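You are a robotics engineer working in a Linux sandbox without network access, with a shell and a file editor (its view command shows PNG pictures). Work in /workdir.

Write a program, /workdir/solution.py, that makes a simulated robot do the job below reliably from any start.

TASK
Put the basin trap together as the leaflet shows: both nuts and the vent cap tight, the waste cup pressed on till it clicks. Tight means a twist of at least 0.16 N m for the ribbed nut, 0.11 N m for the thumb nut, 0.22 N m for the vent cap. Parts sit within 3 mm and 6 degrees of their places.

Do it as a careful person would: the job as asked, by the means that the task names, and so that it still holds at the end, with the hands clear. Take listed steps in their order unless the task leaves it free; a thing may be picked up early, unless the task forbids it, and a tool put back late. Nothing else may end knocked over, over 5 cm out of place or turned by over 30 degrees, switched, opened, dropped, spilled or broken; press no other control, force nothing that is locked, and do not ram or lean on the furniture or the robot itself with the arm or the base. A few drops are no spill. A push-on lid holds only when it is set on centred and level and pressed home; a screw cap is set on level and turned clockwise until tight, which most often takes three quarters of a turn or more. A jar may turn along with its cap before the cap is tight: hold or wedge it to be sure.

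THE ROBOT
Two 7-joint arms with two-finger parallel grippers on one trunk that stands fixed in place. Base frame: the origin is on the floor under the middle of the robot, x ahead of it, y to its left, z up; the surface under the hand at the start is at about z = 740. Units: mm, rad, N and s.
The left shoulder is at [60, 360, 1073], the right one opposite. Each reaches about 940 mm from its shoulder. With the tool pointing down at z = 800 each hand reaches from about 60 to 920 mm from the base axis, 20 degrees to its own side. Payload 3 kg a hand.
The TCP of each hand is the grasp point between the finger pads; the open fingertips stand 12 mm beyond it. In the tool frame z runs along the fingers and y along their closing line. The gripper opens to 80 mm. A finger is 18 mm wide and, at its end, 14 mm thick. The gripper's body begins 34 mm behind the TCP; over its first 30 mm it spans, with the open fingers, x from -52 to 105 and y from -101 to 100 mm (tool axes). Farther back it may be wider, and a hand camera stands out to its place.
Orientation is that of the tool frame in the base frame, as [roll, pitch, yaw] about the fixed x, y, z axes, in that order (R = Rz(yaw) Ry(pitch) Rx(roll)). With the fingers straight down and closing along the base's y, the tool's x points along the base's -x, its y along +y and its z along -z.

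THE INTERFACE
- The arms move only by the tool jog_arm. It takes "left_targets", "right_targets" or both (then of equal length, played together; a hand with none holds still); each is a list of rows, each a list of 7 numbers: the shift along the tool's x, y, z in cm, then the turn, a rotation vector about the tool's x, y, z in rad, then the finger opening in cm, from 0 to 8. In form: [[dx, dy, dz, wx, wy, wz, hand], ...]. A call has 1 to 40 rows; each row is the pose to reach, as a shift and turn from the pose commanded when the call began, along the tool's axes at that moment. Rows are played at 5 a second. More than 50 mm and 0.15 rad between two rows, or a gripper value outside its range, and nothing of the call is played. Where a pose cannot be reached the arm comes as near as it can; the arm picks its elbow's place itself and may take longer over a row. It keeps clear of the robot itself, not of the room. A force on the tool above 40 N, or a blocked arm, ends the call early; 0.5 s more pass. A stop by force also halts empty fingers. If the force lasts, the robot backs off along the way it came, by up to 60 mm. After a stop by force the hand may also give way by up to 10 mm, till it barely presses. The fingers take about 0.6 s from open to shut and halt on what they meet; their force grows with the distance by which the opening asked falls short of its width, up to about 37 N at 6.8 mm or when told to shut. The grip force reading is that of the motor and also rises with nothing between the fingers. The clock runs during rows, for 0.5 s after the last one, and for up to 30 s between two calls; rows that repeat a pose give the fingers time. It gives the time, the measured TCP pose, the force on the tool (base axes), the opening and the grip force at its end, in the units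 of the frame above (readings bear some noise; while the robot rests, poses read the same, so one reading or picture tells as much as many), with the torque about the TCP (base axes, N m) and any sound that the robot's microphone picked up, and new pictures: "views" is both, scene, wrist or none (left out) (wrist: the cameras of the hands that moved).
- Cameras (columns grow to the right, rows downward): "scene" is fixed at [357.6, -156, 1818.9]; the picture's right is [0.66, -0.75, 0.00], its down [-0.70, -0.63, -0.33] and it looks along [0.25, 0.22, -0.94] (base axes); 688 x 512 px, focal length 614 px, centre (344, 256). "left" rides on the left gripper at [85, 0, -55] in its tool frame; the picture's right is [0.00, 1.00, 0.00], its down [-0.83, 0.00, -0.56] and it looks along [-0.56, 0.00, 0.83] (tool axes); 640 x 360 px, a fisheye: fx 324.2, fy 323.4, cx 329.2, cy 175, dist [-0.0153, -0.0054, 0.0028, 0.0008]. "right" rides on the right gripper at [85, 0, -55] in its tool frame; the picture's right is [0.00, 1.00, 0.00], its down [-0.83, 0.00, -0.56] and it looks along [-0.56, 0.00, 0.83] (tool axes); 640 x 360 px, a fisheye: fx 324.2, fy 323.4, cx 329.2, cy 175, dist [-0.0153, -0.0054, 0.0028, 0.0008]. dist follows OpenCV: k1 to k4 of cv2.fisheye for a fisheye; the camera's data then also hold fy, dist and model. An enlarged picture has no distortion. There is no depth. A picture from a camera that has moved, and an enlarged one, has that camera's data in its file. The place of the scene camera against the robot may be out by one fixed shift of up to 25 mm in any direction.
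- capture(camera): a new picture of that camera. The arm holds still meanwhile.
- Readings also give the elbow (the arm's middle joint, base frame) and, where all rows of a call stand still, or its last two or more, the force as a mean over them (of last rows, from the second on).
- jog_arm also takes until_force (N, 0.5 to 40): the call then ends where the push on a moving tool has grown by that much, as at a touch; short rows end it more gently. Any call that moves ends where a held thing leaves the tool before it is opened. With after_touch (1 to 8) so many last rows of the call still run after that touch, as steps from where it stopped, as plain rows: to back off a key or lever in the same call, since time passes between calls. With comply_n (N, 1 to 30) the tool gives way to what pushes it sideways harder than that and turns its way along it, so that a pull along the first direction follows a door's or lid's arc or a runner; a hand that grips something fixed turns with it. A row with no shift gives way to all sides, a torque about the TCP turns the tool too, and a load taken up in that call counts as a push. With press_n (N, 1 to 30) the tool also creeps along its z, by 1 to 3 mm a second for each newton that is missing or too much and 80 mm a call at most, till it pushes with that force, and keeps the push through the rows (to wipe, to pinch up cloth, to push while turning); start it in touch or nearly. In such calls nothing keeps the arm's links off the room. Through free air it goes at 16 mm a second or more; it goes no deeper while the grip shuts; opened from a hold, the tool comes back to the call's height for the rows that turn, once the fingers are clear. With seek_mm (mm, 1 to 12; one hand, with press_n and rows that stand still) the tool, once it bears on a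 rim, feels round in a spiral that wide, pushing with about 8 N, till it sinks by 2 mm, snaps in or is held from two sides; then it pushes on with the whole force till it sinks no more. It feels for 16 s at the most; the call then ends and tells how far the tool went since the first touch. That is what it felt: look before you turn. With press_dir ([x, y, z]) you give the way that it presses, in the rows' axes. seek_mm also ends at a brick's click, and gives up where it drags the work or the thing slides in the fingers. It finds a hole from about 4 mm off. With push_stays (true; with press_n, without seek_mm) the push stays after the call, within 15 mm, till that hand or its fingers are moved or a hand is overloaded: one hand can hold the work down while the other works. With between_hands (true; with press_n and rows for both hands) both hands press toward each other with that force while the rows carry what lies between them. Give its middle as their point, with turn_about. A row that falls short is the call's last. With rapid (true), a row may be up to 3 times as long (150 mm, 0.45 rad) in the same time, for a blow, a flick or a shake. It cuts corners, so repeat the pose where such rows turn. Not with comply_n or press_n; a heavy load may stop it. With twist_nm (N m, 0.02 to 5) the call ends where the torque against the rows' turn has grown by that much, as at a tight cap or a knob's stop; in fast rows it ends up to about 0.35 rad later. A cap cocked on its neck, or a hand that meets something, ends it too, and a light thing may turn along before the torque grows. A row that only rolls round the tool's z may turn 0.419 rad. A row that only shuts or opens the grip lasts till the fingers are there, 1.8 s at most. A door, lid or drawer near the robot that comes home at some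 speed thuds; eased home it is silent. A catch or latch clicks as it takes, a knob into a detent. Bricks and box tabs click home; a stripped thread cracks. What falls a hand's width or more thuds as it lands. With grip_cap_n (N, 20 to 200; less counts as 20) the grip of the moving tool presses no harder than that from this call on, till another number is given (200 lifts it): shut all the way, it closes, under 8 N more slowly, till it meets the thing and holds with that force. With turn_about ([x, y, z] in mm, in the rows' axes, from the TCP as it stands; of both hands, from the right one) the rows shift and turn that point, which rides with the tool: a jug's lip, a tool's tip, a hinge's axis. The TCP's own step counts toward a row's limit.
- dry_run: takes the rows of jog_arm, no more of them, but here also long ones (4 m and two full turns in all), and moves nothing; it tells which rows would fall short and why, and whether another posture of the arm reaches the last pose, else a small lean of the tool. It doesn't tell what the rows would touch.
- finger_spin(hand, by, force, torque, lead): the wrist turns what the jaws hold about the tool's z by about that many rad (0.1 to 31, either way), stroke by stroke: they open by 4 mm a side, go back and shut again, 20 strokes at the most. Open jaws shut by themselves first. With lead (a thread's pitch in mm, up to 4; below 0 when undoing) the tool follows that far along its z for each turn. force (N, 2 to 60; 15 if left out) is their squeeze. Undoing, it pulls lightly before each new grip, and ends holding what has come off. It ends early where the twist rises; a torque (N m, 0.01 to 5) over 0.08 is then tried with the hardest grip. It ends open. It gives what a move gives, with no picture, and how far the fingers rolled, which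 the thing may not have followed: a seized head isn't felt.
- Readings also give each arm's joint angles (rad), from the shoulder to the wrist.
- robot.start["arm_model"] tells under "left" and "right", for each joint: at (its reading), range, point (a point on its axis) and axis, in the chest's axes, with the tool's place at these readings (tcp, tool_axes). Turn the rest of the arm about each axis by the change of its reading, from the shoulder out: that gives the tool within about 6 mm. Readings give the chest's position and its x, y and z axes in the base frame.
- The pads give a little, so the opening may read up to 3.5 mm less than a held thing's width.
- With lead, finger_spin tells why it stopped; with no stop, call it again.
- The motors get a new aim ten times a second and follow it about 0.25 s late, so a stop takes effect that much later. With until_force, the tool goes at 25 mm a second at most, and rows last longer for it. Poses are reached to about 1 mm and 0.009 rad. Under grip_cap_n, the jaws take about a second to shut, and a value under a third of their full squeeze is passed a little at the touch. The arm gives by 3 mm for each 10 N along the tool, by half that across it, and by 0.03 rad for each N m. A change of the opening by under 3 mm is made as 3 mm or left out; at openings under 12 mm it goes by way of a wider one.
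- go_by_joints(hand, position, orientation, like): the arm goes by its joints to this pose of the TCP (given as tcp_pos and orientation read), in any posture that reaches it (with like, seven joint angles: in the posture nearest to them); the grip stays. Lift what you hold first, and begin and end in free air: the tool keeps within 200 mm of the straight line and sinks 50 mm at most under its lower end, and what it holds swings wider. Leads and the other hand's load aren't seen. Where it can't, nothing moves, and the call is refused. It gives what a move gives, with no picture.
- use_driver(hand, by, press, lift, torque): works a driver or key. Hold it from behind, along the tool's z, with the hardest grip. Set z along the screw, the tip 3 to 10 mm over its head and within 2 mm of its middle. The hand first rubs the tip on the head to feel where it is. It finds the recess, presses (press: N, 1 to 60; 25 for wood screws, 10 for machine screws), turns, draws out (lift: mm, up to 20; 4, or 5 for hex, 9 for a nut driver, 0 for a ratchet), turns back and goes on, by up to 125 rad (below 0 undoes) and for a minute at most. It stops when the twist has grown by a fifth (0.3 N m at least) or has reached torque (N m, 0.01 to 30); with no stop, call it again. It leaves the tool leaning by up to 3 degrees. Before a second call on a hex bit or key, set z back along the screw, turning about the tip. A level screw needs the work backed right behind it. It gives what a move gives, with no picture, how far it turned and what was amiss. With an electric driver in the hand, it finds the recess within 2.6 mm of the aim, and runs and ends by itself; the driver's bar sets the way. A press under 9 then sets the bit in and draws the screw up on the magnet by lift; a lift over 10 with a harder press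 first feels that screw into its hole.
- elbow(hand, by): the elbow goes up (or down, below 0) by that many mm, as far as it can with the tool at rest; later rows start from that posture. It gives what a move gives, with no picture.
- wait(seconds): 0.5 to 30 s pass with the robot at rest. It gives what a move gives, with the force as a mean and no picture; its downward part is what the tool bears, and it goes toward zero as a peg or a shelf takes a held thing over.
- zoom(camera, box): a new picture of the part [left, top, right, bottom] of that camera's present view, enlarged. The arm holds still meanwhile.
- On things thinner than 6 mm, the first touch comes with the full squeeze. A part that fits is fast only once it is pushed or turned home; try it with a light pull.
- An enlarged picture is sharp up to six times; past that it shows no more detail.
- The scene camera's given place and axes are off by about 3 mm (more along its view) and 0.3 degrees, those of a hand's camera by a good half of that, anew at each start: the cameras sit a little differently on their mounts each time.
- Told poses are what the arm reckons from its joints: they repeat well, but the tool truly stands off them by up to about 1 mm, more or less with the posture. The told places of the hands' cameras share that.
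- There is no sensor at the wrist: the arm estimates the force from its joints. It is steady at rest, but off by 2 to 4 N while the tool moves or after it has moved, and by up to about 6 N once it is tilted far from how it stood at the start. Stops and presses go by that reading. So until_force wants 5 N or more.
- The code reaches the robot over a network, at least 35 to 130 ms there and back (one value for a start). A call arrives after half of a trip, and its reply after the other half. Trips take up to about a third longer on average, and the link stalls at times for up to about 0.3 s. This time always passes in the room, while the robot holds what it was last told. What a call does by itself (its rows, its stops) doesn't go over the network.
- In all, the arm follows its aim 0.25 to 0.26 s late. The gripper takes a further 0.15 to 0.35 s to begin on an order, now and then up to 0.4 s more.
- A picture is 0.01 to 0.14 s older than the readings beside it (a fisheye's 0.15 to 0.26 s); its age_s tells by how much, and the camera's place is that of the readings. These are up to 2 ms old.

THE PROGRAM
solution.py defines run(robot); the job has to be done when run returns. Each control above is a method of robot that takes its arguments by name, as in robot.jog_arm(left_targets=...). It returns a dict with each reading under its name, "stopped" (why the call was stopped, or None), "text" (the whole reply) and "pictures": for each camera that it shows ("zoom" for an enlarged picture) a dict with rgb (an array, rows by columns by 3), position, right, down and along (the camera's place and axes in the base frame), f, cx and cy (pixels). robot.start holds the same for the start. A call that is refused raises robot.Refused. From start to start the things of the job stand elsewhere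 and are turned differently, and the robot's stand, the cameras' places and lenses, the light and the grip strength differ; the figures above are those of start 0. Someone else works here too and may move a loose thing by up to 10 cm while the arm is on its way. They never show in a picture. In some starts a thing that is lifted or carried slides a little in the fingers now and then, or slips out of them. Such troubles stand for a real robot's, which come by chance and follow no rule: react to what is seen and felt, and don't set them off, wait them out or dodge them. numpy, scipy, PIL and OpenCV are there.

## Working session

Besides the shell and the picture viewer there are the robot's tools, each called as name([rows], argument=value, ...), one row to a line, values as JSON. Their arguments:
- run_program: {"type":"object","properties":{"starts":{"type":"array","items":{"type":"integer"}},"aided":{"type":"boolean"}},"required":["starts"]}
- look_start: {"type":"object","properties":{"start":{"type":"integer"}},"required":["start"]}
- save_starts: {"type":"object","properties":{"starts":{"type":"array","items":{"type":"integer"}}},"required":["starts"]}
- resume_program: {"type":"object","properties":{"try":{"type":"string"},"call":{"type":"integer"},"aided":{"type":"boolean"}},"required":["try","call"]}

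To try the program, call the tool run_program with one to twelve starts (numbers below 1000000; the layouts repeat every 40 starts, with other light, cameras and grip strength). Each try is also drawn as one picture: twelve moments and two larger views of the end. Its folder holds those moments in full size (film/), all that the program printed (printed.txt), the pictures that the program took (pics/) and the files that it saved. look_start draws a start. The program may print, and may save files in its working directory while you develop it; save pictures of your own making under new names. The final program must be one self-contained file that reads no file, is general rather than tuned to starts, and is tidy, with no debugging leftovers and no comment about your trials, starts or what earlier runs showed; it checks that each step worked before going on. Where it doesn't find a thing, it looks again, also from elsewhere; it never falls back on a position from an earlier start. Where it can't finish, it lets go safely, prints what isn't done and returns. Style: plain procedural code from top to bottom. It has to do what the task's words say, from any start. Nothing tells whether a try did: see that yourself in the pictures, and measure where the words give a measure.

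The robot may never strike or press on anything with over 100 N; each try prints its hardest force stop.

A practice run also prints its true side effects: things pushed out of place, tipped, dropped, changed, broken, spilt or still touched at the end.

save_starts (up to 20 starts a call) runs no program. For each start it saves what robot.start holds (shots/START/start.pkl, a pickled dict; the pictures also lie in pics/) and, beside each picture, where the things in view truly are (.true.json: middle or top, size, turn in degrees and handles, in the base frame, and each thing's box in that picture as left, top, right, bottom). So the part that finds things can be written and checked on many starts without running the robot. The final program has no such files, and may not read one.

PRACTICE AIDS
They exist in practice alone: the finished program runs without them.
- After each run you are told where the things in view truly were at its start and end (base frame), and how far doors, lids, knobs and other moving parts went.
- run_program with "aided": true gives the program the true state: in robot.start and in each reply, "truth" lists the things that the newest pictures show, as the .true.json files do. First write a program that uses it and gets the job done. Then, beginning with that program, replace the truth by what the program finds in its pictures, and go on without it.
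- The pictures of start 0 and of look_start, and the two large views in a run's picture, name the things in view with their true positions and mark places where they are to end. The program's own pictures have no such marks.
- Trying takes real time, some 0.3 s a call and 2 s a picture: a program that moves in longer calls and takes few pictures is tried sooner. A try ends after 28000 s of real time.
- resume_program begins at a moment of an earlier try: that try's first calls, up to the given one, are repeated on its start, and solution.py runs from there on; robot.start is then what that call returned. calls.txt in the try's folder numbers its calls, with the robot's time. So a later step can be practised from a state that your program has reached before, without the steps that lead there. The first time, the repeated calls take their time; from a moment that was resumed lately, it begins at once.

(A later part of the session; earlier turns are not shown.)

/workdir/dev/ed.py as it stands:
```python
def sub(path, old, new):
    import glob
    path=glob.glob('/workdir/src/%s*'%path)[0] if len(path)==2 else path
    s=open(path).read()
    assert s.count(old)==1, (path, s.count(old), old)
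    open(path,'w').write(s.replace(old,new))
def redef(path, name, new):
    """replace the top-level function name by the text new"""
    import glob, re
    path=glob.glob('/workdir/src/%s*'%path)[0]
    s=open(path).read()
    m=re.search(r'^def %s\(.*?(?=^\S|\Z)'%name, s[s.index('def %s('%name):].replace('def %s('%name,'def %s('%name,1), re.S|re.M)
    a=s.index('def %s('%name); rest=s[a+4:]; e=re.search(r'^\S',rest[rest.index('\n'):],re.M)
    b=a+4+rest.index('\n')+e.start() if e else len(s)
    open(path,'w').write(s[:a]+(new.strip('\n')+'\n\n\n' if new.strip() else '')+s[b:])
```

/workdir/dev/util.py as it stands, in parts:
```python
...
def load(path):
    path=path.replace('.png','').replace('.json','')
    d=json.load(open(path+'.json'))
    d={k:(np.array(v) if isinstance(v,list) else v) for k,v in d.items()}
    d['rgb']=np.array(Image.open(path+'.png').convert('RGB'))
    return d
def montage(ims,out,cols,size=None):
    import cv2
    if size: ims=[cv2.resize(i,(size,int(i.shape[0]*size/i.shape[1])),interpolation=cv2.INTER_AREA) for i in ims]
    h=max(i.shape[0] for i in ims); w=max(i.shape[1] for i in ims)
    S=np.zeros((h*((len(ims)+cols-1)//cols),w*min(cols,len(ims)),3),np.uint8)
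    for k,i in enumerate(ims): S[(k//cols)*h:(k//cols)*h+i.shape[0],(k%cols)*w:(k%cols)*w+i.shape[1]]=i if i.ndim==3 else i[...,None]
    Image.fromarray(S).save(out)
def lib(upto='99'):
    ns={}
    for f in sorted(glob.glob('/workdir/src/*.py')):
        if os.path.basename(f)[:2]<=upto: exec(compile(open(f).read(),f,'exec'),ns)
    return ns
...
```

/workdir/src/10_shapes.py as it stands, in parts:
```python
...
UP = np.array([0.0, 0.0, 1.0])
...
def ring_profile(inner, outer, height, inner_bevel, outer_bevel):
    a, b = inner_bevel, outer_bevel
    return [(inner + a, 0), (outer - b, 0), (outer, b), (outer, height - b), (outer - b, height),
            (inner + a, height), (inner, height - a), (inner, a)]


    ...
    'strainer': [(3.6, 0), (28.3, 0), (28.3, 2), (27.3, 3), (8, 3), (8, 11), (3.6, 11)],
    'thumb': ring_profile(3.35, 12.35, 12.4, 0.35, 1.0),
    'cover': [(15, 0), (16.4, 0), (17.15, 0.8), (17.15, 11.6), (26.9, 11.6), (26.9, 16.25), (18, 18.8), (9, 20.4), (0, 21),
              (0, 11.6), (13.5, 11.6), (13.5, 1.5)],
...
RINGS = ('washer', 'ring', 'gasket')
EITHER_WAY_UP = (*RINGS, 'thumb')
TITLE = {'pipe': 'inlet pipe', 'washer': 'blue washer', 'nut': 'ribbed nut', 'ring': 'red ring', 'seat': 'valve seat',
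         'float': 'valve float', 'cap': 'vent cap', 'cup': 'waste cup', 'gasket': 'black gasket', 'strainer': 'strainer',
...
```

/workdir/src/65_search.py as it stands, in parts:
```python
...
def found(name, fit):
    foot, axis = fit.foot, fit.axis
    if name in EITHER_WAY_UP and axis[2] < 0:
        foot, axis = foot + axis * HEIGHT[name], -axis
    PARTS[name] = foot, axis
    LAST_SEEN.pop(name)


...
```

```bash
cd /workdir; grep -h "FIT.*thumb" runs/03[789]*/log.txt | cut -c1-230 | head -120
```

```text
[281 t730]   FIT 53 aim_at thumb [ 362.51 -231.11  739.3 ] d(tool) [-1.8 -2.   0.7] tilt [ 0.1 -0.2] up 0 share 0.92 sup 38 col 0.89  true [362.0, -231.0, 746.0] tilt 0
[288 t741]   FIT 54 check_load thumb [ 540.86 -186.49 1006.21] d(tool) [-1.1 -0.1  0.5] tilt [ 0.  -0.1] up 0 share 0.98 sup 30 col 0.90  true [541.0, -187.0, 1013.0] tilt 0
[315 t965]   FIT 56 in_place thumb [ 540.75 -186.17  956.44] d(tool) [ 0.2 -0.7  0.1] tilt [0.1 0.3] up 0 share 0.90 sup 38 col 0.86  true [541.0, -185.0, 963.0] tilt 0
[325 t982]   FIT 59 set_on thumb [ 540.52 -186.14  956.84] d(tool) [ 0.   0.2 -0.3] tilt [0.1 0.1] up 0 share 0.88 sup 37 col 0.88  true [541.0, -185.0, 963.0] tilt 0
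[283 t741]   FIT 51 aim_at thumb [414.85 -84.01 739.6 ] d(tool) [ 4.2 -0.4  0.4] tilt [ 0.1 -0.1] up 0 share 1.00 sup 45 col 0.90  true [416.0, -85.0, 746.0] tilt 0
[300 t766]   FIT 61 aim_at thumb [ 560.26 -423.03  739.04] d(tool) [1.6 2.4 1. ] tilt [ 0.1 -0. ] up 0 share 0.93 sup 40 col 0.91  true [562.0, -423.0, 746.0] tilt 0
[306 t778]   FIT 62 check_load thumb [ 536.7    16.01 1005.83] d(tool) [-1.1  0.4  1. ] tilt [-0.4  0. ] up 0 share 0.98 sup 30 col 0.88  true [538.0, 16.0, 1013.0] tilt 0
[333 t1006]   FIT 64 in_place thumb [538.84  15.82 956.63] d(tool) [ 0.1  0.2 -0.1] tilt [-0.2  0.2] up 0 share 0.90 sup 38 col 0.90  true [540.0, 16.0, 963.0] tilt 0
[342 t1023]   FIT 67 set_on thumb [538.7   16.07 956.37] d(tool) [-0.1  0.1  0.1] tilt [-0.2 -0.2] up 0 share 0.87 sup 34 col 0.89  true [540.0, 16.0, 963.0] tilt 0
[275 t725]   FIT 63 aim_at thumb [ 616.27 -265.48  732.44] d(tool) [ 7.7 -5.5  7.6] tilt [-0.1 -0.2] up 0 share 0.03 sup -70 col 0.00  true [598.0, -171.0, 746.0] tilt 0
[284 t743]   FIT 64 examine thumb [ 597.4  -169.92  739.39] d(tool) [1.1 0.1 0.6] tilt [-0.3 -0.2] up 0 share 0.97 sup 44 col 0.84  true [598.0, -171.0, 746.0] tilt 0
[284 t743]   FIT 65 examine thumb [ 597.33 -170.14  739.58] d(tool) [1.3 0.1 0.4] tilt [-0.7 -0. ] up 0 share 0.96 sup 43 col 0.84  true [598.0, -171.0, 746.0] tilt 0
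[284 t743]   FIT 66 examine thumb [ 597.39 -169.94  751.82] d(tool) [ 0.7 -0.8  0.6] tilt [0.3 0.2] up 180 share 0.97 sup 43 col 0.86  true [598.0, -171.0, 746.0] tilt 0
[284 t743]   FIT 67 examine thumb [ 597.32 -170.07  752.03] d(tool) [ 0.8 -0.7  0.4] tilt [ 0.7 -0.1] up 179 share 0.96 sup 42 col 0.85  true [598.0, -171.0, 746.0] tilt 0
[284 t743]   FIT 68 examine thumb [ 599.52 -167.12  746.74] d(tool) [-0.7  0.2  5.6] tilt [56.   8.1] up 81 share 0.56 sup -10 col 0.89  true [598.0, -171.0, 746.0] tilt 0
[284 t743]   FIT 69 examine thumb [ 591.89 -172.48  739.01] d(tool) [-2.8 -2.2 13.4] tilt [-39.  -32.8] up 63 share 0.62 sup 1 col 0.87  true [598.0, -171.0, 746.0] tilt 0
[286 t746]   FIT 70 aim_at thumb [ 597.08 -169.73  739.38] d(tool) [-0.   0.4  0.6] tilt [-0.1  0.4] up 0 share 0.90 sup 38 col 0.86  true [598.0, -171.0, 746.0] tilt 0
[292 t758]   FIT 71 check_load thumb [ 590.93  164.42 1006.92] d(tool) [-0.5 -0.3  0.8] tilt [-0. -0.] up 0 share 0.98 sup 31 col 0.88  true [591.0, 163.0, 1014.0] tilt 0
[319 t996]   FIT 73 in_place thumb [589.24 165.14 956.44] d(tool) [0.7 0.4 0.1] tilt [0.  0.3] up 0 share 0.94 sup 43 col 0.84  true [589.0, 165.0, 963.0] tilt 0
[331 t1027]   FIT 76 set_on thumb [588.94 165.59 957.06] d(tool) [ 0.5 -0.1 -0.6] tilt [ 0.2 -0.2] up 0 share 0.84 sup 34 col 0.91  true [589.0, 165.0, 963.0] tilt 0
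[292 t792]   FIT 79 aim_at thumb [460.53 -70.83 739.59] d(tool) [-2.8 -0.4  0.4] tilt [ 0.1 -0. ] up 0 share 0.95 sup 42 col 0.92  true [461.0, -71.0, 746.0] tilt 0
[299 t804]   FIT 80 check_load thumb [ 639.43   62.83 1007.76] d(tool) [ 0.5 -0.8  0.6] tilt [ 0.  -0.1] up 0 share 1.00 sup 31 col 0.91  true [640.0, 63.0, 1015.0] tilt 0
[326 t1036]   FIT 82 in_place thumb [640.07  64.9  956.49] d(tool) [-0.3 -0.5  0. ] tilt [ 0.  -0.2] up 0 share 0.89 sup 39 col 0.80  true [640.0, 66.0, 963.0] tilt 0
[339 t1066]   FIT 85 set_on thumb [639.95  65.91 956.93] d(tool) [ 1.   0.2 -0.4] tilt [-0.2 -0.4] up 0 share 0.83 sup 32 col 0.89  true [640.0, 66.0, 963.0] tilt 0
[282 t758]   FIT 52 aim_at thumb [ 611.27 -176.16  739.14] d(tool) [4.7 1.5 0.8] tilt [-0.1  0. ] up 0 share 0.96 sup 42 col 0.88  true [612.0, -175.0, 746.0] tilt 0
[289 t770]   FIT 53 check_load thumb [ 690.12   12.6  1006.96] d(tool) [-0.2 -0.1  1.1] tilt [ 0.2 -0.1] up 0 share 0.98 sup 30 col 0.89  true [691.0, 14.0, 1014.0] tilt 0
[316 t1002]   FIT 55 in_place thumb [689.94  13.45 956.26] d(tool) [ 0.5 -0.5  0.2] tilt [-0.1  0.1] up 0 share 0.86 sup 34 col 0.89  true [690.0, 15.0, 963.0] tilt 0
[325 t1022]   FIT 58 set_on thumb [689.84  13.25 956.3 ] d(tool) [0.1 0.1 0.2] tilt [-0.2 -0.2] up 0 share 0.89 sup 37 col 0.88  true [690.0, 15.0, 963.0] tilt 0
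[293 t782]   FIT 64 aim_at thumb [ 586.78 -215.47  739.18] d(tool) [0.5 1.2 0.8] tilt [0.  0.3] up 0 share 0.96 sup 45 col 0.89  true [588.0, -215.0, 746.0] tilt 0
[300 t794]   FIT 65 check_load thumb [ 540.62   15.14 1006.01] d(tool) [-0.8  0.5  1. ] tilt [-0.   0.3] up 0 share 1.00 sup 31 col 0.86  true [542.0, 16.0, 1013.0] tilt 0
[327 t1022]   FIT 67 in_place thumb [538.94  14.24 956.03] d(tool) [0.8 0.  0.5] tilt [0.4 0.3] up 0 share 0.94 sup 41 col 0.86  true [540.0, 15.0, 963.0] tilt 0
[339 t1048]   FIT 70 set_on thumb [538.79  15.25 956.88] d(tool) [ 1.3  0.2 -0.4] tilt [-0.3 -0. ] up 0 share 0.85 sup 34 col 0.90  true [540.0, 15.0, 963.0] tilt 0
[290 t765]   FIT 80 aim_at thumb [ 524.59 -229.87  739.55] d(tool) [2.3 0.3 0.5] tilt [ 0.1 -0.2] up 0 share 0.98 sup 43 col 0.89  true [526.0, -230.0, 746.0] tilt 0
[296 t777]   FIT 81 check_load thumb [ 589.42  114.34 1007.77] d(tool) [-0.4  0.1  0.5] tilt [-0.2 -0.1] up 0 share 1.00 sup 31 col 0.89  true [590.0, 114.0, 1015.0] tilt 0
[323 t1008]   FIT 83 in_place thumb [589.23 115.2  956.53] d(tool) [ 0.1 -0.  -0. ] tilt [-0.1  0.2] up 0 share 0.95 sup 44 col 0.85  true [590.0, 115.0, 963.0] tilt 0
[335 t1035]   FIT 86 set_on thumb [589.01 116.18 957.22] d(tool) [ 0.9  0.1 -0.7] tilt [ 0.  -0.2] up 0 share 0.84 sup 34 col 0.92  true [590.0, 115.0, 963.0] tilt 0
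[326 t863]   FIT 186 aim_at thumb [471.3  -74.45 739.23] d(tool) [ 2.2 -0.5  0.8] tilt [0. 0.] up 0 share 0.94 sup 41 col 0.89  true [472.0, -74.0, 746.0] tilt 0
[333 t875]   FIT 187 check_load thumb [ 589.72  -35.77 1006.45] d(tool) [-0.3  0.5  1.4] tilt [0.2 0.3] up 0 share 1.00 sup 31 col 0.89  true [589.0, -35.0, 1014.0] tilt 0
[360 t1100]   FIT 189 in_place thumb [591.25 -36.1  955.85] d(tool) [ 0.3 -0.5  0.6] tilt [-0.2  0.3] up 0 share 0.92 sup 41 col 0.91  true [591.0, -35.0, 963.0] tilt 0
[369 t1118]   FIT 192 set_on thumb [591.15 -36.18 956.42] d(tool) [-0.4 -0.   0.1] tilt [0.1 0.1] up 0 share 0.90 sup 37 col 0.87  true [591.0, -35.0, 963.0] tilt 0
[261 t710]   FIT 50 aim_at thumb [ 610.71 -481.43  739.37] d(tool) [ 2.4 -1.3  0.6] tilt [-0.1 -0.1] up 0 share 0.98 sup 44 col 0.88  true [612.0, -482.0, 746.0] tilt 0
[267 t722]   FIT 51 check_load thumb [ 693.18   15.55 1006.42] d(tool) [-1.2 -0.7  1.1] tilt [-0.1  0.5] up 1 share 0.98 sup 31 col 0.86  true [694.0, 15.0, 1014.0] tilt 1
[294 t953]   FIT 53 in_place thumb [688.9   15.34 956.67] d(tool) [ 0.8  0.5 -0.2] tilt [-0.4 -0.3] up 0 share 0.91 sup 40 col 0.88  true [690.0, 15.0, 963.0] tilt 0
[303 t972]   FIT 56 set_on thumb [688.97  15.16 956.54] d(tool) [ 0.3 -0.1 -0. ] tilt [0.1 0.1] up 0 share 0.93 sup 39 col 0.89  true [690.0, 15.0, 963.0] tilt 0
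[52 t147]   FIT 10 aim_at thumb [ 731.97 -115.11  739.16] d(tool) [-0.   0.1  0.8] tilt [ 0.1 -0. ] up 0 share 0.96 sup 43 col 0.88  true [731.0, -116.0, 746.0] tilt 0
[277 t746]   FIT 58 aim_at thumb [480.66  52.99 740.29] d(tool) [ 1.5  0.3 -0.3] tilt [0.2 0. ] up 0 share 0.95 sup 40 col 0.92  true [481.0, 51.0, 746.0] tilt 0
[284 t759]   FIT 59 check_load thumb [ 640.3    17.18 1007.31] d(tool) [0.9 0.1 0.4] tilt [ 0.2 -0.1] up 0 share 0.96 sup 29 col 0.92  true [640.0, 16.0, 1014.0] tilt 0
[311 t984]   FIT 61 in_place thumb [640.16  16.25 955.98] d(tool) [-0.   0.2  0.5] tilt [ 0.  -0.3] up 0 share 0.93 sup 42 col 0.89  true [640.0, 15.0, 963.0] tilt 0
[321 t1002]   FIT 64 set_on thumb [640.18  16.08 956.16] d(tool) [-0.3 -0.   0.3] tilt [ 0.2 -0.5] up 0 share 0.90 sup 37 col 0.89  true [640.0, 15.0, 963.0] tilt 0
[59 t157]   FIT 10 aim_at thumb [ 697.06 -181.14  738.96] d(tool) [0.7 2.7 0.8] tilt [-27.6   0.2] up 0 share 0.98 sup 43 col 0.89  true [698.0, -182.0, 746.0] tilt 0
[73 t182]   FIT 11 examine thumb [ 711.42 -209.1   757.38] d(tool) [ 4.9  0.  -5. ] tilt [-0.1  0.1] up 180 share 0.75 sup 17 col 0.80 
[73 t182]   FIT 12 examine thumb [ 711.14 -208.91  756.58] d(tool) [ 4.8  0.4 -4.2] tilt [-3.3 -2.7] up 176 share 0.80 sup 14 col 0.81 
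[73 t182]   FIT 13 examine thumb [ 711.4  -209.15  745.04] d(tool) [ 4.9  0.  -5. ] tilt [ 0.1 -0.1] up 0 share 0.67 sup 10 col 0.81 
[73 t182]   FIT 14 examine thumb [ 712.09 -208.67  744.19] d(tool) [ 4.1 -0.3 -4.2] tilt [2.9 3.7] up 5 share 0.78 sup 16 col 0.80 
[73 t182]   FIT 15 examine thumb [ 705.73 -203.77  741.4 ] d(tool) [-1.6 -0.1 10.8] tilt [-10.3 -52.8] up 70 share 0.55 sup -12 col 0.89 
[73 t182]   FIT 16 examine thumb [ 714.55 -207.67  749.09] d(tool) [3.7 0.8 3.1] tilt [27.3 47.7] up 106 share 0.42 sup -12 col 0.82 
[76 t195]   FIT 17 aim_at thumb [ 709.71 -207.97  741.68] d(tool) [1.9 1.8 2.9] tilt [-17.3   0.3] up 0 share 0.63 sup 8 col 0.81 
[89 t219]   FIT 18 examine thumb [ 723.83 -219.76  756.86] d(tool) [ 4.9  0.6 -4.5] tilt [0.1 0.2] up 180 share 0.77 sup 18 col 0.79  true [727.0, -218.0, 746.0] tilt 180
[89 t219]   FIT 19 examine thumb [ 723.67 -219.46  755.91] d(tool) [ 4.7  0.9 -3.5] tilt [-3.3 -2.6] up 176 share 0.81 sup 12 col 0.81  true [727.0, -218.0, 746.0] tilt 180
[89 t219]   FIT 20 examine thumb [ 724.09 -219.43  743.63] d(tool) [ 4.4  0.6 -3.6] tilt [-0.1 -0.2] up 0 share 0.79 sup 12 col 0.80  true [727.0, -218.0, 746.0] tilt 180
[89 t219]   FIT 21 examine thumb [ 724.43 -219.24  743.75] d(tool) [ 4.1  0.4 -3.8] tilt [3.5 1.9] up 4 share 0.82 sup 13 col 0.80  true [727.0, -218.0, 746.0] tilt 180
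[89 t219]   FIT 22 examine thumb [ 717.44 -219.28  745.09] d(tool) [ 2.4 -2.3  7.1] tilt [-30.2 -44.3] up 69 share 0.40 sup -23 col 0.88  true [727.0, -218.0, 746.0] tilt 180
[89 t219]   FIT 23 examine thumb [ 728.86 -219.08  750.06] d(tool) [ 2.8 -1.4  2.1] tilt [30.2 44.4] up 111 share 0.42 sup -20 col 0.89  true [727.0, -218.0, 746.0] tilt 180
[258 t693]   FIT 50 aim_at thumb [ 511.11 -135.75  739.32] d(tool) [2.6 0.3 0.7] tilt [0.  0.1] up 0 share 0.94 sup 41 col 0.85  true [511.0, -136.0, 746.0] tilt 0
[265 t705]   FIT 51 check_load thumb [ 642.18   15.96 1005.91] d(tool) [-1.3 -0.6  1.5] tilt [0.1 0.4] up 1 share 0.98 sup 31 col 0.87  true [641.0, 16.0, 1013.0] tilt 0
[293 t935]   FIT 53 in_place thumb [641.36  15.5  956.32] d(tool) [-0.  -0.5  0.2] tilt [-0.1  0.6] up 0 share 0.94 sup 41 col 0.88  true [641.0, 15.0, 963.0] tilt 0
[302 t952]   FIT 56 set_on thumb [641.38  15.72 956.67] d(tool) [-0.4 -0.1 -0.2] tilt [-0.1  0.1] up 0 share 0.94 sup 42 col 0.86  true [641.0, 15.0, 963.0] tilt 0
[284 t756]   FIT 60 aim_at thumb [ 608.87 -101.72  740.01] d(tool) [-1.1 -1.9 -0. ] tilt [0.4 0.1] up 0 share 0.94 sup 41 col 0.92  true [609.0, -103.0, 746.0] tilt 0
[291 t768]   FIT 61 check_load thumb [ 690.16  114.85 1008.6 ] d(tool) [-0.3  0.8  0.3] tilt [-0.1 -0. ] up 0 share 0.99 sup 31 col 0.90  true [690.0, 114.0, 1015.0] tilt 0
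[318 t1000]   FIT 63 in_place thumb [689.9  115.42 956.64] d(tool) [ 0.6  0.  -0.1] tilt [0.1 0.1] up 0 share 0.93 sup 42 col 0.89  true [690.0, 115.0, 963.0] tilt 0
[327 t1018]   FIT 66 set_on thumb [689.96 115.41 956.56] d(tool) [ 0.1 -0.1 -0.1] tilt [-0.4  0. ] up 0 share 0.92 sup 39 col 0.89  true [690.0, 115.0, 963.0] tilt 0
[269 t693]   FIT 57 aim_at thumb [475.14 283.26 739.76] d(tool) [-2.  -3.7  0.2] tilt [-0.1  0. ] up 0 share 0.95 sup 41 col 0.92  true [474.0, 282.0, 746.0] tilt 0
[275 t704]   FIT 58 check_load thumb [ 591.64  113.83 1006.83] d(tool) [-0.3  0.3  0.9] tilt [-0.2 -0.1] up 0 share 1.00 sup 31 col 0.91  true [590.0, 113.0, 1013.0] tilt 0
[303 t938]   FIT 60 in_place thumb [592.18 115.29 956.15] d(tool) [ 0.7 -0.7  0.3] tilt [0.  0.3] up 0 share 0.91 sup 39 col 0.89  true [590.0, 115.0, 963.0] tilt 0
[313 t956]   FIT 63 set_on thumb [591.94 115.41 956.42] d(tool) [-0.4  0.3  0.1] tilt [ 0.1 -0.3] up 0 share 0.89 sup 35 col 0.89  true [590.0, 115.0, 963.0] tilt 0
[254 t685]   FIT 50 aim_at thumb [680.4  -96.83 739.89] d(tool) [-1.1 -2.7  0.1] tilt [-0.3 -0.3] up 0 share 0.92 sup 39 col 0.89  true [679.0, -98.0, 746.0] tilt 0
[261 t698]   FIT 51 check_load thumb [ 642.48  165.65 1006.73] d(tool) [-0.1  0.9  0.7] tilt [ 0.2 -0.3] up 0 share 1.00 sup 31 col 0.90  true [641.0, 165.0, 1013.0] tilt 0
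[289 t930]   FIT 53 in_place thumb [641.65 165.61 956.52] d(tool) [ 0.1 -0.5 -0. ] tilt [ 0.2 -0. ] up 0 share 0.93 sup 40 col 0.92  true [641.0, 165.0, 963.0] tilt 0
[301 t959]   FIT 56 set_on thumb [641.64 165.98 956.97] d(tool) [ 0.3  0.1 -0.5] tilt [-0.4 -0.2] up 0 share 0.84 sup 36 col 0.87  true [641.0, 165.0, 963.0] tilt 0
[69 t193]   FIT 10 aim_at thumb [ 662.79 -103.95  739.08] d(tool) [-2.6 -1.3  1.2] tilt [-5.4 -0.2] up 0 share 0.97 sup 42 col 0.88  true [662.0, -104.0, 746.0] tilt 0
[279 t769]   FIT 51 aim_at thumb [451.54 -99.31 739.41] d(tool) [-1.  -0.7  0.6] tilt [-0.1  0.2] up 0 share 0.94 sup 41 col 0.88  true [452.0, -99.0, 746.0] tilt 0
[294 t802]   FIT 52 examine thumb [446.76 -97.82 752.59] d(tool) [-0.9 -1.2 -0.2] tilt [0.  0.2] up 180 share 0.96 sup 44 col 0.89  true [447.0, -97.0, 746.0] tilt 0
[294 t802]   FIT 53 examine thumb [446.76 -97.81 752.6 ] d(tool) [-0.9 -1.2 -0.2] tilt [-0.   0.1] up 180 share 0.96 sup 44 col 0.90  true [447.0, -97.0, 746.0] tilt 0
[294 t802]   FIT 54 examine thumb [446.76 -97.82 740.19] d(tool) [-0.9 -1.2 -0.2] tilt [ 0.  -0.2] up 0 share 0.98 sup 46 col 0.89  true [447.0, -97.0, 746.0] tilt 0
[294 t802]   FIT 55 examine thumb [446.76 -97.82 740.18] d(tool) [-0.9 -1.2 -0.2] tilt [-0.  -0.2] up 0 share 0.98 sup 45 col 0.89  true [447.0, -97.0, 746.0] tilt 0
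[294 t802]   FIT 56 examine thumb [442.61 -95.08 749.35] d(tool) [2.2 3.7 2.8] tilt [-9.5 53.1] up 110 share 0.45 sup -18 col 0.91  true [447.0, -97.0, 746.0] tilt 0
[294 t802]   FIT 57 examine thumb [453.53 -97.03 742.75] d(tool) [0.2 2.4 9.4] tilt [-15.1 -52.2] up 71 share 0.41 sup -21 col 0.95  true [447.0, -97.0, 746.0] tilt 0
[298 t823]   FIT 58 aim_at thumb [446.32 -97.75 739.17] d(tool) [0.2 0.4 0.8] tilt [-0.1 -0. ] up 0 share 0.97 sup 42 col 0.89  true [447.0, -97.0, 746.0] tilt 0
[305 t834]   FIT 59 check_load thumb [ 588.95  -36.34 1006.43] d(tool) [-0.9  0.3  1.1] tilt [0.4 0.4] up 1 share 1.00 sup 32 col 0.86  true [589.0, -36.0, 1014.0] tilt 0
[332 t1060]   FIT 61 in_place thumb [590.4  -36.38 956.21] d(tool) [ 0.9 -0.7  0.3] tilt [-0.3 -0. ] up 0 share 0.92 sup 40 col 0.86  true [590.0, -36.0, 963.0] tilt 0
[342 t1078]   FIT 64 set_on thumb [590.46 -36.33 956.47] d(tool) [-0.3 -0.1  0. ] tilt [0.1 0.2] up 0 share 0.90 sup 36 col 0.84  true [590.0, -36.0, 963.0] tilt 0
```

```bash
cd /workdir; cat > /tmp/t.py <<'EOF'
import sys; sys.path.insert(0,'dev')
from util import *
import pickle,cv2
L=lib(); UP=L['UP']
np.set_printoptions(suppress=True,precision=1,linewidth=200)
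fs=['039_start53/fit_010','039_start53/fit_017','039_start53/fit_011','039_start53/fit_018','038_start45/fit_064','039_start83/fit_052','039_start83/fit_051','039_start83/fit_058','039_start83/fit_059','039_start83/fit_061']
ims=[]
for f in fs:
    d=pickle.load(open('runs/'+f+'_thumb.pkl','rb'))
    ims.append(cv2.imdecode(d['pic']['rgb'],1))
montage(ims,'/tmp/m.png',4,420)
EOF
python3 /tmp/t.py
```

```text
(no output)
```

View /tmp/m.png

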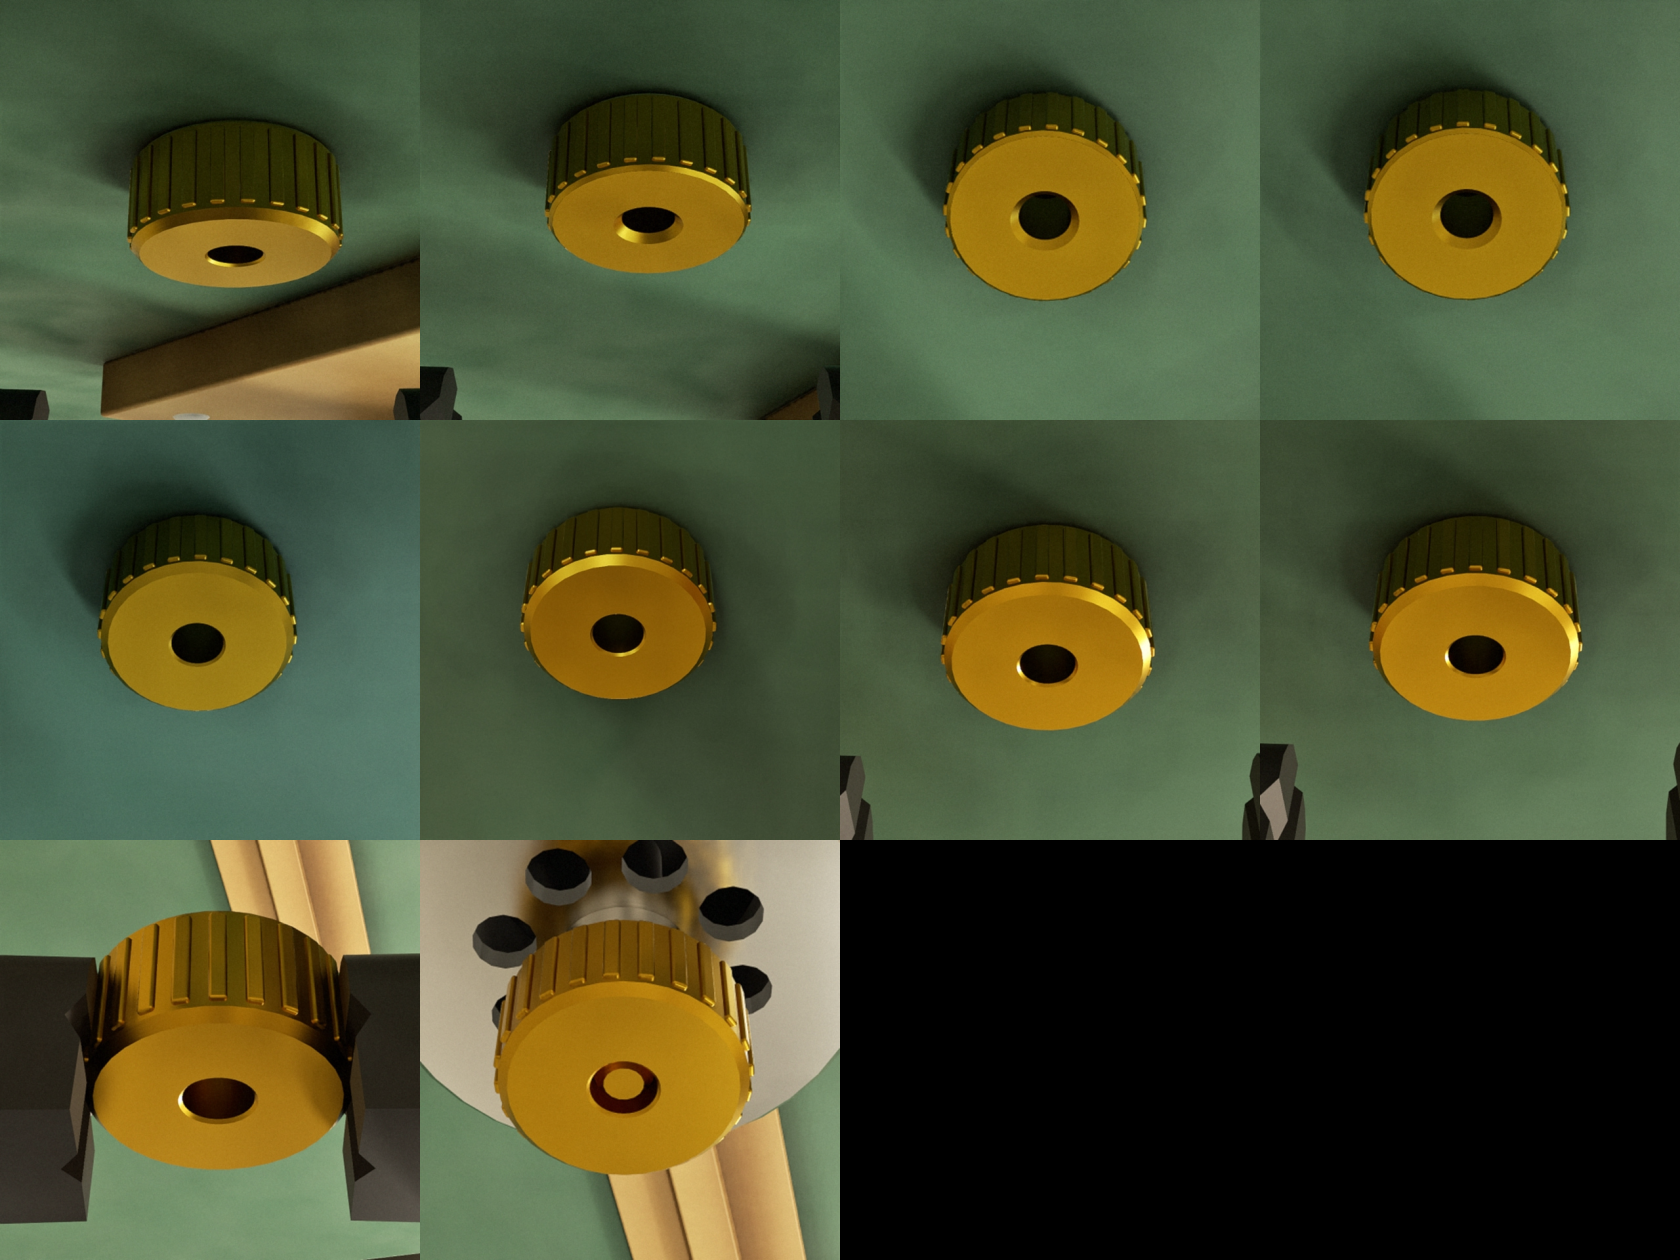

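```bash
cd /workdir; cat > /tmp/t.py <<'EOF'
import sys; sys.path.insert(0,'dev')
from util import *
import pickle,cv2
L=lib(); UP=L['UP']
np.set_printoptions(suppress=True,precision=1,linewidth=200)
def ld(f):
    d=pickle.load(open('runs/'+f+'_thumb.pkl','rb'))
    p=dict(d['pic']); p['rgb']=cv2.imdecode(p['rgb'],1); p['hidden']=cv2.imdecode(p['hidden'],0); return d,p
fs=['039_start53/fit_017','039_start53/fit_011','039_start53/fit_018']
D=[ld(f) for f in fs]; H=12.4
for face in (11.6,11.85,12.1):
  for lead in (4.35,4.6):
    L['PROFILE']['thumb']=[(lead,0),(face,0),(12.35,12.35-face),(12.35,H-1),(11.35,H),(3.7,H),(3.35,H-.35),(3.35,lead-3.35)]
    r=[]
    for d,p in D:
        foot=d['foot']+(d['axis']*12.4 if d['axis'][2]<0 else 0); foot[2]=740
        o=L['fit_part'](p,'thumb',foot+UP*H,-UP,8,7,0,-99,d['k']['stack']); r.append('%s %.2f %.0f'%(o.foot-UP*H/2,o.share,o.support))
    print(face,lead,r)
EOF
python3 /tmp/t.py
```

```text
11.6 4.35 ['[ 712.8 -206.3  745.8] 0.92 34', '[ 712.6 -207.3  747.6] 0.96 47', '[ 724.9 -218.   747.5] 0.94 45']
11.6 4.6 ['[ 712.8 -206.3  745.9] 0.91 25', '[ 712.9 -206.9  747.1] 0.94 31', '[ 724.9 -218.   747.4] 0.90 31']
11.85 4.35 ['[ 714.1 -205.5  744.8] 0.97 42', '[ 713.1 -206.5  746. ] 0.96 47', '[ 725.5 -217.2  745.6] 0.96 47']
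11.85 4.6 ['[ 714.3 -205.4  744.8] 0.95 26', '[ 713.2 -206.4  745.9] 0.91 31', '[ 725.5 -217.1  745.6] 0.94 34']
12.1 4.35 ['[ 714.9 -205.   744.1] 0.95 37', '[ 713.  -206.7  746.3] 0.88 36', '[ 724.7 -218.3  747.5] 0.84 30']
12.1 4.6 ['[ 714.9 -205.   744.1] 0.86 26', '[ 712.6 -207.3  746.9] 0.82 23', '[ 724.8 -218.1  747.1] 0.85 24']
```

```bash
cd /workdir; cp -r src data/src_v2; python3 - <<'EOF'
import sys; sys.path.insert(0,'dev')
from ed import *
sub('10',"""    'thumb': ring_profile(3.35, 12.35, 12.4, 0.35, 1.0),
""","""    'thumb': [(4.35, 0), (11.85, 0), (12.35, 0.5), (12.35, 11.4), (11.35, 12.4), (3.7, 12.4), (3.35, 12.05), (3.35, 1)],
""")
sub('10',"""EITHER_WAY_UP = (*RINGS, 'thumb')
""","")
sub('65',"if name in EITHER_WAY_UP and axis[2] < 0:","if name in RINGS and axis[2] < 0:")
EOF
grep -n EITHER src/* dev/*.py
cat > /tmp/t.py <<'EOF'
import sys; sys.path.insert(0,'dev')
from util import *
import pickle,cv2,glob
L=lib(); UP=L['UP']; H=12.4
np.set_printoptions(suppress=True,precision=1,linewidth=200)
for f in sorted(glob.glob('runs/03[3-9]*/fit_*_thumb.pkl')):
    d=pickle.load(open(f,'rb'))
    if d['who'] not in('examine','aim_at','check_load','in_place') or d['out'][2]<0.6 or abs(d['out'][1][2])<.95: continue
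    p=dict(d['pic']); p['rgb']=cv2.imdecode(p['rgb'],1); p['hidden']=cv2.imdecode(p['hidden'],0)
    fo,ax=d['out'][:2]
    foot=fo+(ax*12.4 if ax[2]<0 else 0); r=[]
    if foot[2]<760: foot[2]=740
    for ft,ax in ((foot,UP),(foot+UP*H,-UP)):
        o=L['fit_part'](p,'thumb',ft,ax,8,5,0,-99,d['k']['stack']); r.append('%s %.2f %.0f'%(o.foot+ax*H/2,o.share,o.support))
    print(f[5:24],d['who'],r,d.get('true') and (d['true']['centre'],d['true']['tilt']))
EOF
timeout 500 python3 /tmp/t.py
```

```text
dev/t_mc.py:7:    if n in EITHER_WAY_UP and ax[2]<-0.9: ax=UP
dev/t_mc.py:20:            if cur in EITHER_WAY_UP and ax[2]<-0.9: ax=UP
033_start40/fit_117 aim_at ['[569.3 169.6 745.9] 0.92 38', '[569.3 169.6 745.4] 0.67 1'] ([570.0, 169.0, 746.0], 0)
033_start40/fit_118 examine ['[509.8 305.1 746. ] 0.70 15', '[511.8 300.6 740.4] 0.65 -7'] ([511.0, 304.0, 746.0], 0)
033_start40/fit_119 examine ['[509.8 305.1 746. ] 0.71 15', '[511.8 300.6 740.4] 0.64 -8'] ([511.0, 304.0, 746.0], 0)
033_start40/fit_120 examine ['[509.8 305.2 746. ] 0.71 15', '[511.8 300.6 740.4] 0.64 -8'] ([511.0, 304.0, 746.0], 0)
033_start40/fit_121 examine ['[509.8 305.1 746. ] 0.70 14', '[511.8 300.6 740.4] 0.64 -8'] ([511.0, 304.0, 746.0], 0)
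033_start40/fit_124 aim_at ['[509.4 304.9 745.7] 0.73 14', '[511.9 301.5 741.5] 0.49 -19'] ([511.0, 304.0, 746.0], 0)
033_start40/fit_125 check_load ['[509.6 303.4 809.6] 0.91 16', '[507.4 306.1 812.4] 0.54 -7'] ([510.0, 304.0, 811.0], 1)
037_start47/fit_053 aim_at ['[ 362.5 -231.2  745.5] 0.92 39', '[ 362.5 -231.2  744.9] 0.65 -3'] ([362.0, -231.0, 746.0], 0)
037_start47/fit_054 check_load ['[ 540.8 -187.3 1011.9] 0.85 21', '[ 541.  -184.5 1014.4] 0.56 -6'] ([541.0, -187.0, 1013.0], 0)
037_start47/fit_056 in_place ['[ 540.7 -186.1  962.6] 0.79 30', '[ 540.7 -186.2  962.6] 0.00 -99'] ([541.0, -185.0, 963.0], 0)
037_start50/fit_051 aim_at ['[414.8 -84.  745.8] 0.98 44', '[414.7 -84.  745.5] 0.73 4'] ([416.0, -85.0, 746.0], 0)
038_start42/fit_061 aim_at ['[ 560.3 -423.   745.2] 0.91 39', '[ 560.9 -422.6  744.1] 0.71 -2'] ([562.0, -423.0, 746.0], 0)
038_start42/fit_062 check_load ['[ 536.8   17.5 1011.2] 0.95 20', '[ 536.4   13.9 1014. ] 0.51 -8'] ([538.0, 16.0, 1013.0], 0)
038_start42/fit_064 in_place ['[538.8  16.1 962.6] 0.79 30', '[538.8  15.8 962.8] 0.00 -99'] ([540.0, 16.0, 963.0], 0)
038_start45/fit_064 examine ['[ 597.5 -169.8  745.5] 1.00 46', '[ 597.6 -169.6  744.7] 0.72 4'] ([598.0, -171.0, 746.0], 0)
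038_start45/fit_065 examine ['[ 597.5 -169.8  745.4] 1.00 46', '[ 597.5 -169.6  744.7] 0.73 5'] ([598.0, -171.0, 746.0], 0)
038_start45/fit_066 examine ['[ 597.5 -169.8  745.4] 1.00 46', '[ 597.6 -169.6  744.6] 0.73 5'] ([598.0, -171.0, 746.0], 0)
038_start45/fit_067 examine ['[ 597.5 -169.8  745.4] 1.00 46', '[ 597.5 -169.6  744.7] 0.72 4'] ([598.0, -171.0, 746.0], 0)
038_start45/fit_070 aim_at ['[ 597.1 -169.6  745.5] 0.94 41', '[ 597.2 -169.4  744.8] 0.70 2'] ([598.0, -171.0, 746.0], 0)
038_start45/fit_071 check_load ['[ 591.   165.6 1012.4] 0.97 22', '[ 591.   162.3 1015. ] 0.50 -8'] ([591.0, 163.0, 1014.0], 0)
038_start45/fit_073 in_place ['[589.2 165.4 962.4] 0.81 34', '[589.2 165.1 962.6] 0.00 -99'] ([589.0, 165.0, 963.0], 0)
038_start46/fit_079 aim_at ['[460.5 -70.9 745.8] 0.93 41', '[460.5 -70.9 745.2] 0.69 1'] ([461.0, -71.0, 746.0], 0)
038_start46/fit_080 check_load ['[ 639.7   61.7 1013.2] 0.95 20', '[ 638.8   64.7 1015.9] 0.56 -7'] ([640.0, 63.0, 1015.0], 0)
038_start46/fit_082 in_place ['[640.1  65.  962.6] 0.82 32', '[640.1  64.9 962.7] 0.00 -99'] ([640.0, 66.0, 963.0], 0)
038_start48/fit_052 aim_at ['[ 611.3 -176.1  745.3] 0.97 43', '[ 611.3 -176.2  744.9] 0.71 3'] ([612.0, -175.0, 746.0], 0)
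038_start48/fit_053 check_load ['[ 690.5   13.9 1012.3] 0.95 21', '[ 689.6   10.4 1015.2] 0.56 -5'] ([691.0, 14.0, 1014.0], 0)
038_start48/fit_055 in_place ['[690.   13.6 962.3] 0.83 32', '[689.9  13.5 962.5] 0.00 -99'] ([690.0, 15.0, 963.0], 0)
038_start49/fit_064 aim_at ['[ 586.8 -215.5  745.4] 0.99 47', '[ 586.8 -215.5  744.9] 0.74 7'] ([588.0, -215.0, 746.0], 0)
038_start49/fit_065 check_load ['[ 540.7   16.4 1011.4] 0.94 21', '[ 540.3   13.1 1014.2] 0.57 -4'] ([542.0, 16.0, 1013.0], 0)
038_start49/fit_067 in_place ['[538.9  14.4 962.1] 0.88 37', '[538.9  14.2 962.2] 0.00 -99'] ([540.0, 15.0, 963.0], 0)
038_start51/fit_080 aim_at ['[ 524.6 -229.8  745.7] 1.00 45', '[ 524.6 -229.9  745.2] 0.74 6'] ([526.0, -230.0, 746.0], 0)
038_start51/fit_081 check_load ['[ 589.5  115.7 1013.1] 0.97 22', '[ 589.5  112.2 1016. ] 0.54 -6'] ([590.0, 114.0, 1015.0], 0)
038_start51/fit_083 in_place ['[589.2 115.4 962.5] 0.82 34', '[589.2 115.2 962.7] 0.00 -99'] ([590.0, 115.0, 963.0], 0)
039_start41/fit_186 aim_at ['[471.3 -74.4 745.4] 0.96 43', '[471.3 -74.4 744.9] 0.71 2'] ([472.0, -74.0, 746.0], 0)
039_start41/fit_187 check_load ['[ 590.   -34.5 1011.9] 0.95 22', '[ 589.2  -37.8 1014.6] 0.59 -4'] ([589.0, -35.0, 1014.0], 0)
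039_start41/fit_189 in_place ['[591.2 -36.  962. ] 0.79 30', '[591.3 -36.1 962.1] 0.00 -99'] ([591.0, -35.0, 963.0], 0)
039_start44/fit_050 aim_at ['[ 610.7 -481.4  745.6] 1.00 45', '[ 610.6 -481.5  745.1] 0.70 2'] ([612.0, -482.0, 746.0], 0)
039_start44/fit_051 check_load ['[ 693.4   16.9 1011.8] 0.91 19', '[ 692.6   13.5 1014.6] 0.57 -5'] ([694.0, 15.0, 1014.0], 1)
039_start44/fit_053 in_place ['[689.   15.5 962.7] 0.78 31', '[688.9  15.3 962.9] 0.00 -99'] ([690.0, 15.0, 963.0], 0)
039_start52/fit_010 aim_at ['[ 732.  -115.1  745.4] 0.96 43', '[ 732.  -115.1  744.8] 0.73 5'] ([731.0, -116.0, 746.0], 0)
039_start52/fit_058 aim_at ['[480.7  53.  746.5] 0.90 37', '[480.8  52.2 745.4] 0.68 -7'] ([481.0, 51.0, 746.0], 0)
039_start52/fit_059 check_load ['[ 640.3   17.1 1013.4] 0.76 16', '[ 639.9   19.2 1015.4] 0.49 -10'] ([640.0, 16.0, 1014.0], 0)
039_start52/fit_061 in_place ['[640.2  16.3 962.1] 0.82 33', '[640.2  16.2 962.2] 0.00 -99'] ([640.0, 15.0, 963.0], 0)
039_start53/fit_010 aim_at ['[ 697.4 -180.9  745. ] 0.97 41', '[ 697.7 -180.7  744.6] 0.73 4'] ([698.0, -182.0, 746.0], 0)
039_start53/fit_011 examine ['[ 711.4 -209.1  751.2] 0.70 13', '[ 713.1 -206.5  746. ] 0.96 47'] None
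039_start53/fit_012 examine ['[ 711.4 -209.1  751.2] 0.70 13', '[ 713.1 -206.5  746. ] 0.96 47'] None
039_start53/fit_013 examine ['[ 711.4 -209.1  751.2] 0.70 13', '[ 713.2 -206.5  745.9] 0.96 47'] None
039_start53/fit_014 examine ['[ 711.4 -209.1  751.2] 0.69 12', '[ 713.1 -206.5  746. ] 0.96 47'] None
039_start53/fit_017 aim_at ['[ 710.5 -207.6  747.4] 0.64 4', '[ 714.1 -205.5  744.8] 0.97 42'] None
039_start53/fit_018 examine ['[ 723.8 -219.9  751. ] 0.68 11', '[ 725.5 -217.2  745.6] 0.96 47'] ([727.0, -218.0, 746.0], 180)
039_start53/fit_019 examine ['[ 723.8 -219.8  750.8] 0.69 12', '[ 725.5 -217.2  745.6] 0.96 47'] ([727.0, -218.0, 746.0], 180)
039_start53/fit_020 examine ['[ 723.8 -219.8  750.9] 0.69 12', '[ 725.5 -217.2  745.6] 0.96 47'] ([727.0, -218.0, 746.0], 180)
039_start53/fit_021 examine ['[ 723.8 -219.8  750.8] 0.68 11', '[ 725.5 -217.2  745.6] 0.96 47'] ([727.0, -218.0, 746.0], 180)
039_start54/fit_050 aim_at ['[ 511.1 -135.8  745.6] 0.94 41', '[ 511.3 -135.5  744.7] 0.72 2'] ([511.0, -136.0, 746.0], 0)
039_start54/fit_051 check_load ['[ 642.4   17.4 1011.3] 0.92 19', '[ 641.7   14.1 1014. ] 0.52 -7'] ([641.0, 16.0, 1013.0], 0)
039_start54/fit_053 in_place ['[641.3  15.6 962.5] 0.80 31', '[641.4  15.5 962.5] 0.00 -99'] ([641.0, 15.0, 963.0], 0)
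039_start55/fit_060 aim_at ['[ 608.8 -101.8  746.1] 0.93 41', '[ 608.8 -101.9  745.5] 0.69 1'] ([609.0, -103.0, 746.0], 0)
039_start55/fit_061 check_load ['[ 690.8  113.4 1013.9] 0.97 24', '[ 689.4  116.7 1016.7] 0.53 -7'] ([690.0, 114.0, 1015.0], 0)
039_start55/fit_063 in_place ['[689.9 115.4 962.8] 0.78 29', '[689.9 115.4 962.8] 0.00 -99'] ([690.0, 115.0, 963.0], 0)
039_start56/fit_057 aim_at ['[475.2 283.2 745.9] 0.94 40', '[475.2 283.2 745.4] 0.71 3'] ([474.0, 282.0, 746.0], 0)
039_start56/fit_058 check_load ['[ 592.1  112.5 1012.2] 0.97 21', '[ 590.9  115.7 1015. ] 0.52 -9'] ([590.0, 113.0, 1013.0], 0)
039_start56/fit_060 in_place ['[592.2 115.3 962.3] 0.79 30', '[592.2 115.3 962.4] 0.00 -99'] ([590.0, 115.0, 963.0], 0)
039_start59/fit_050 aim_at ['[680.4 -96.8 746.1] 0.91 38', '[680.5 -96.9 745.5] 0.70 4'] ([679.0, -98.0, 746.0], 0)
039_start59/fit_051 check_load ['[ 643.1  164.4 1012.1] 0.95 21', '[ 641.6  167.5 1014.9] 0.54 -7'] ([641.0, 165.0, 1013.0], 0)
039_start59/fit_053 in_place ['[641.7 165.7 962.6] 0.83 33', '[641.7 165.6 962.7] 0.00 -99'] ([641.0, 165.0, 963.0], 0)
039_start83/fit_010 aim_at ['[ 662.8 -103.9  745.3] 0.98 43', '[ 662.9 -104.   744.9] 0.73 7'] ([662.0, -104.0, 746.0], 0)
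039_start83/fit_051 aim_at ['[451.6 -99.3 745.6] 0.93 40', '[452.2 -98.7 744.4] 0.68 -5'] ([452.0, -99.0, 746.0], 0)
039_start83/fit_052 examine ['[446.8 -97.8 746.4] 0.96 44', '[446.7 -98.1 745.6] 0.77 11'] ([447.0, -97.0, 746.0], 0)
039_start83/fit_053 examine ['[446.8 -97.8 746.4] 0.97 45', '[446.7 -97.9 745.7] 0.74 9'] ([447.0, -97.0, 746.0], 0)
039_start83/fit_054 examine ['[446.8 -97.8 746.4] 0.96 44', '[446.7 -97.9 745.8] 0.74 9'] ([447.0, -97.0, 746.0], 0)
039_start83/fit_055 examine ['[446.8 -97.8 746.4] 0.96 44', '[446.7 -98.1 745.6] 0.77 10'] ([447.0, -97.0, 746.0], 0)
039_start83/fit_058 aim_at ['[446.3 -97.7 745.4] 0.96 42', '[446.3 -97.8 744.9] 0.70 2'] ([447.0, -97.0, 746.0], 0)
039_start83/fit_059 check_load ['[ 589.2  -35.  1011.8] 0.92 20', '[ 588.4  -38.3 1014.5] 0.57 -4'] ([589.0, -36.0, 1014.0], 0)
039_start83/fit_061 in_place ['[590.4 -36.3 962.3] 0.81 33', '[590.4 -36.4 962.4] 0.00 -99'] ([590.0, -36.0, 963.0], 0)
```

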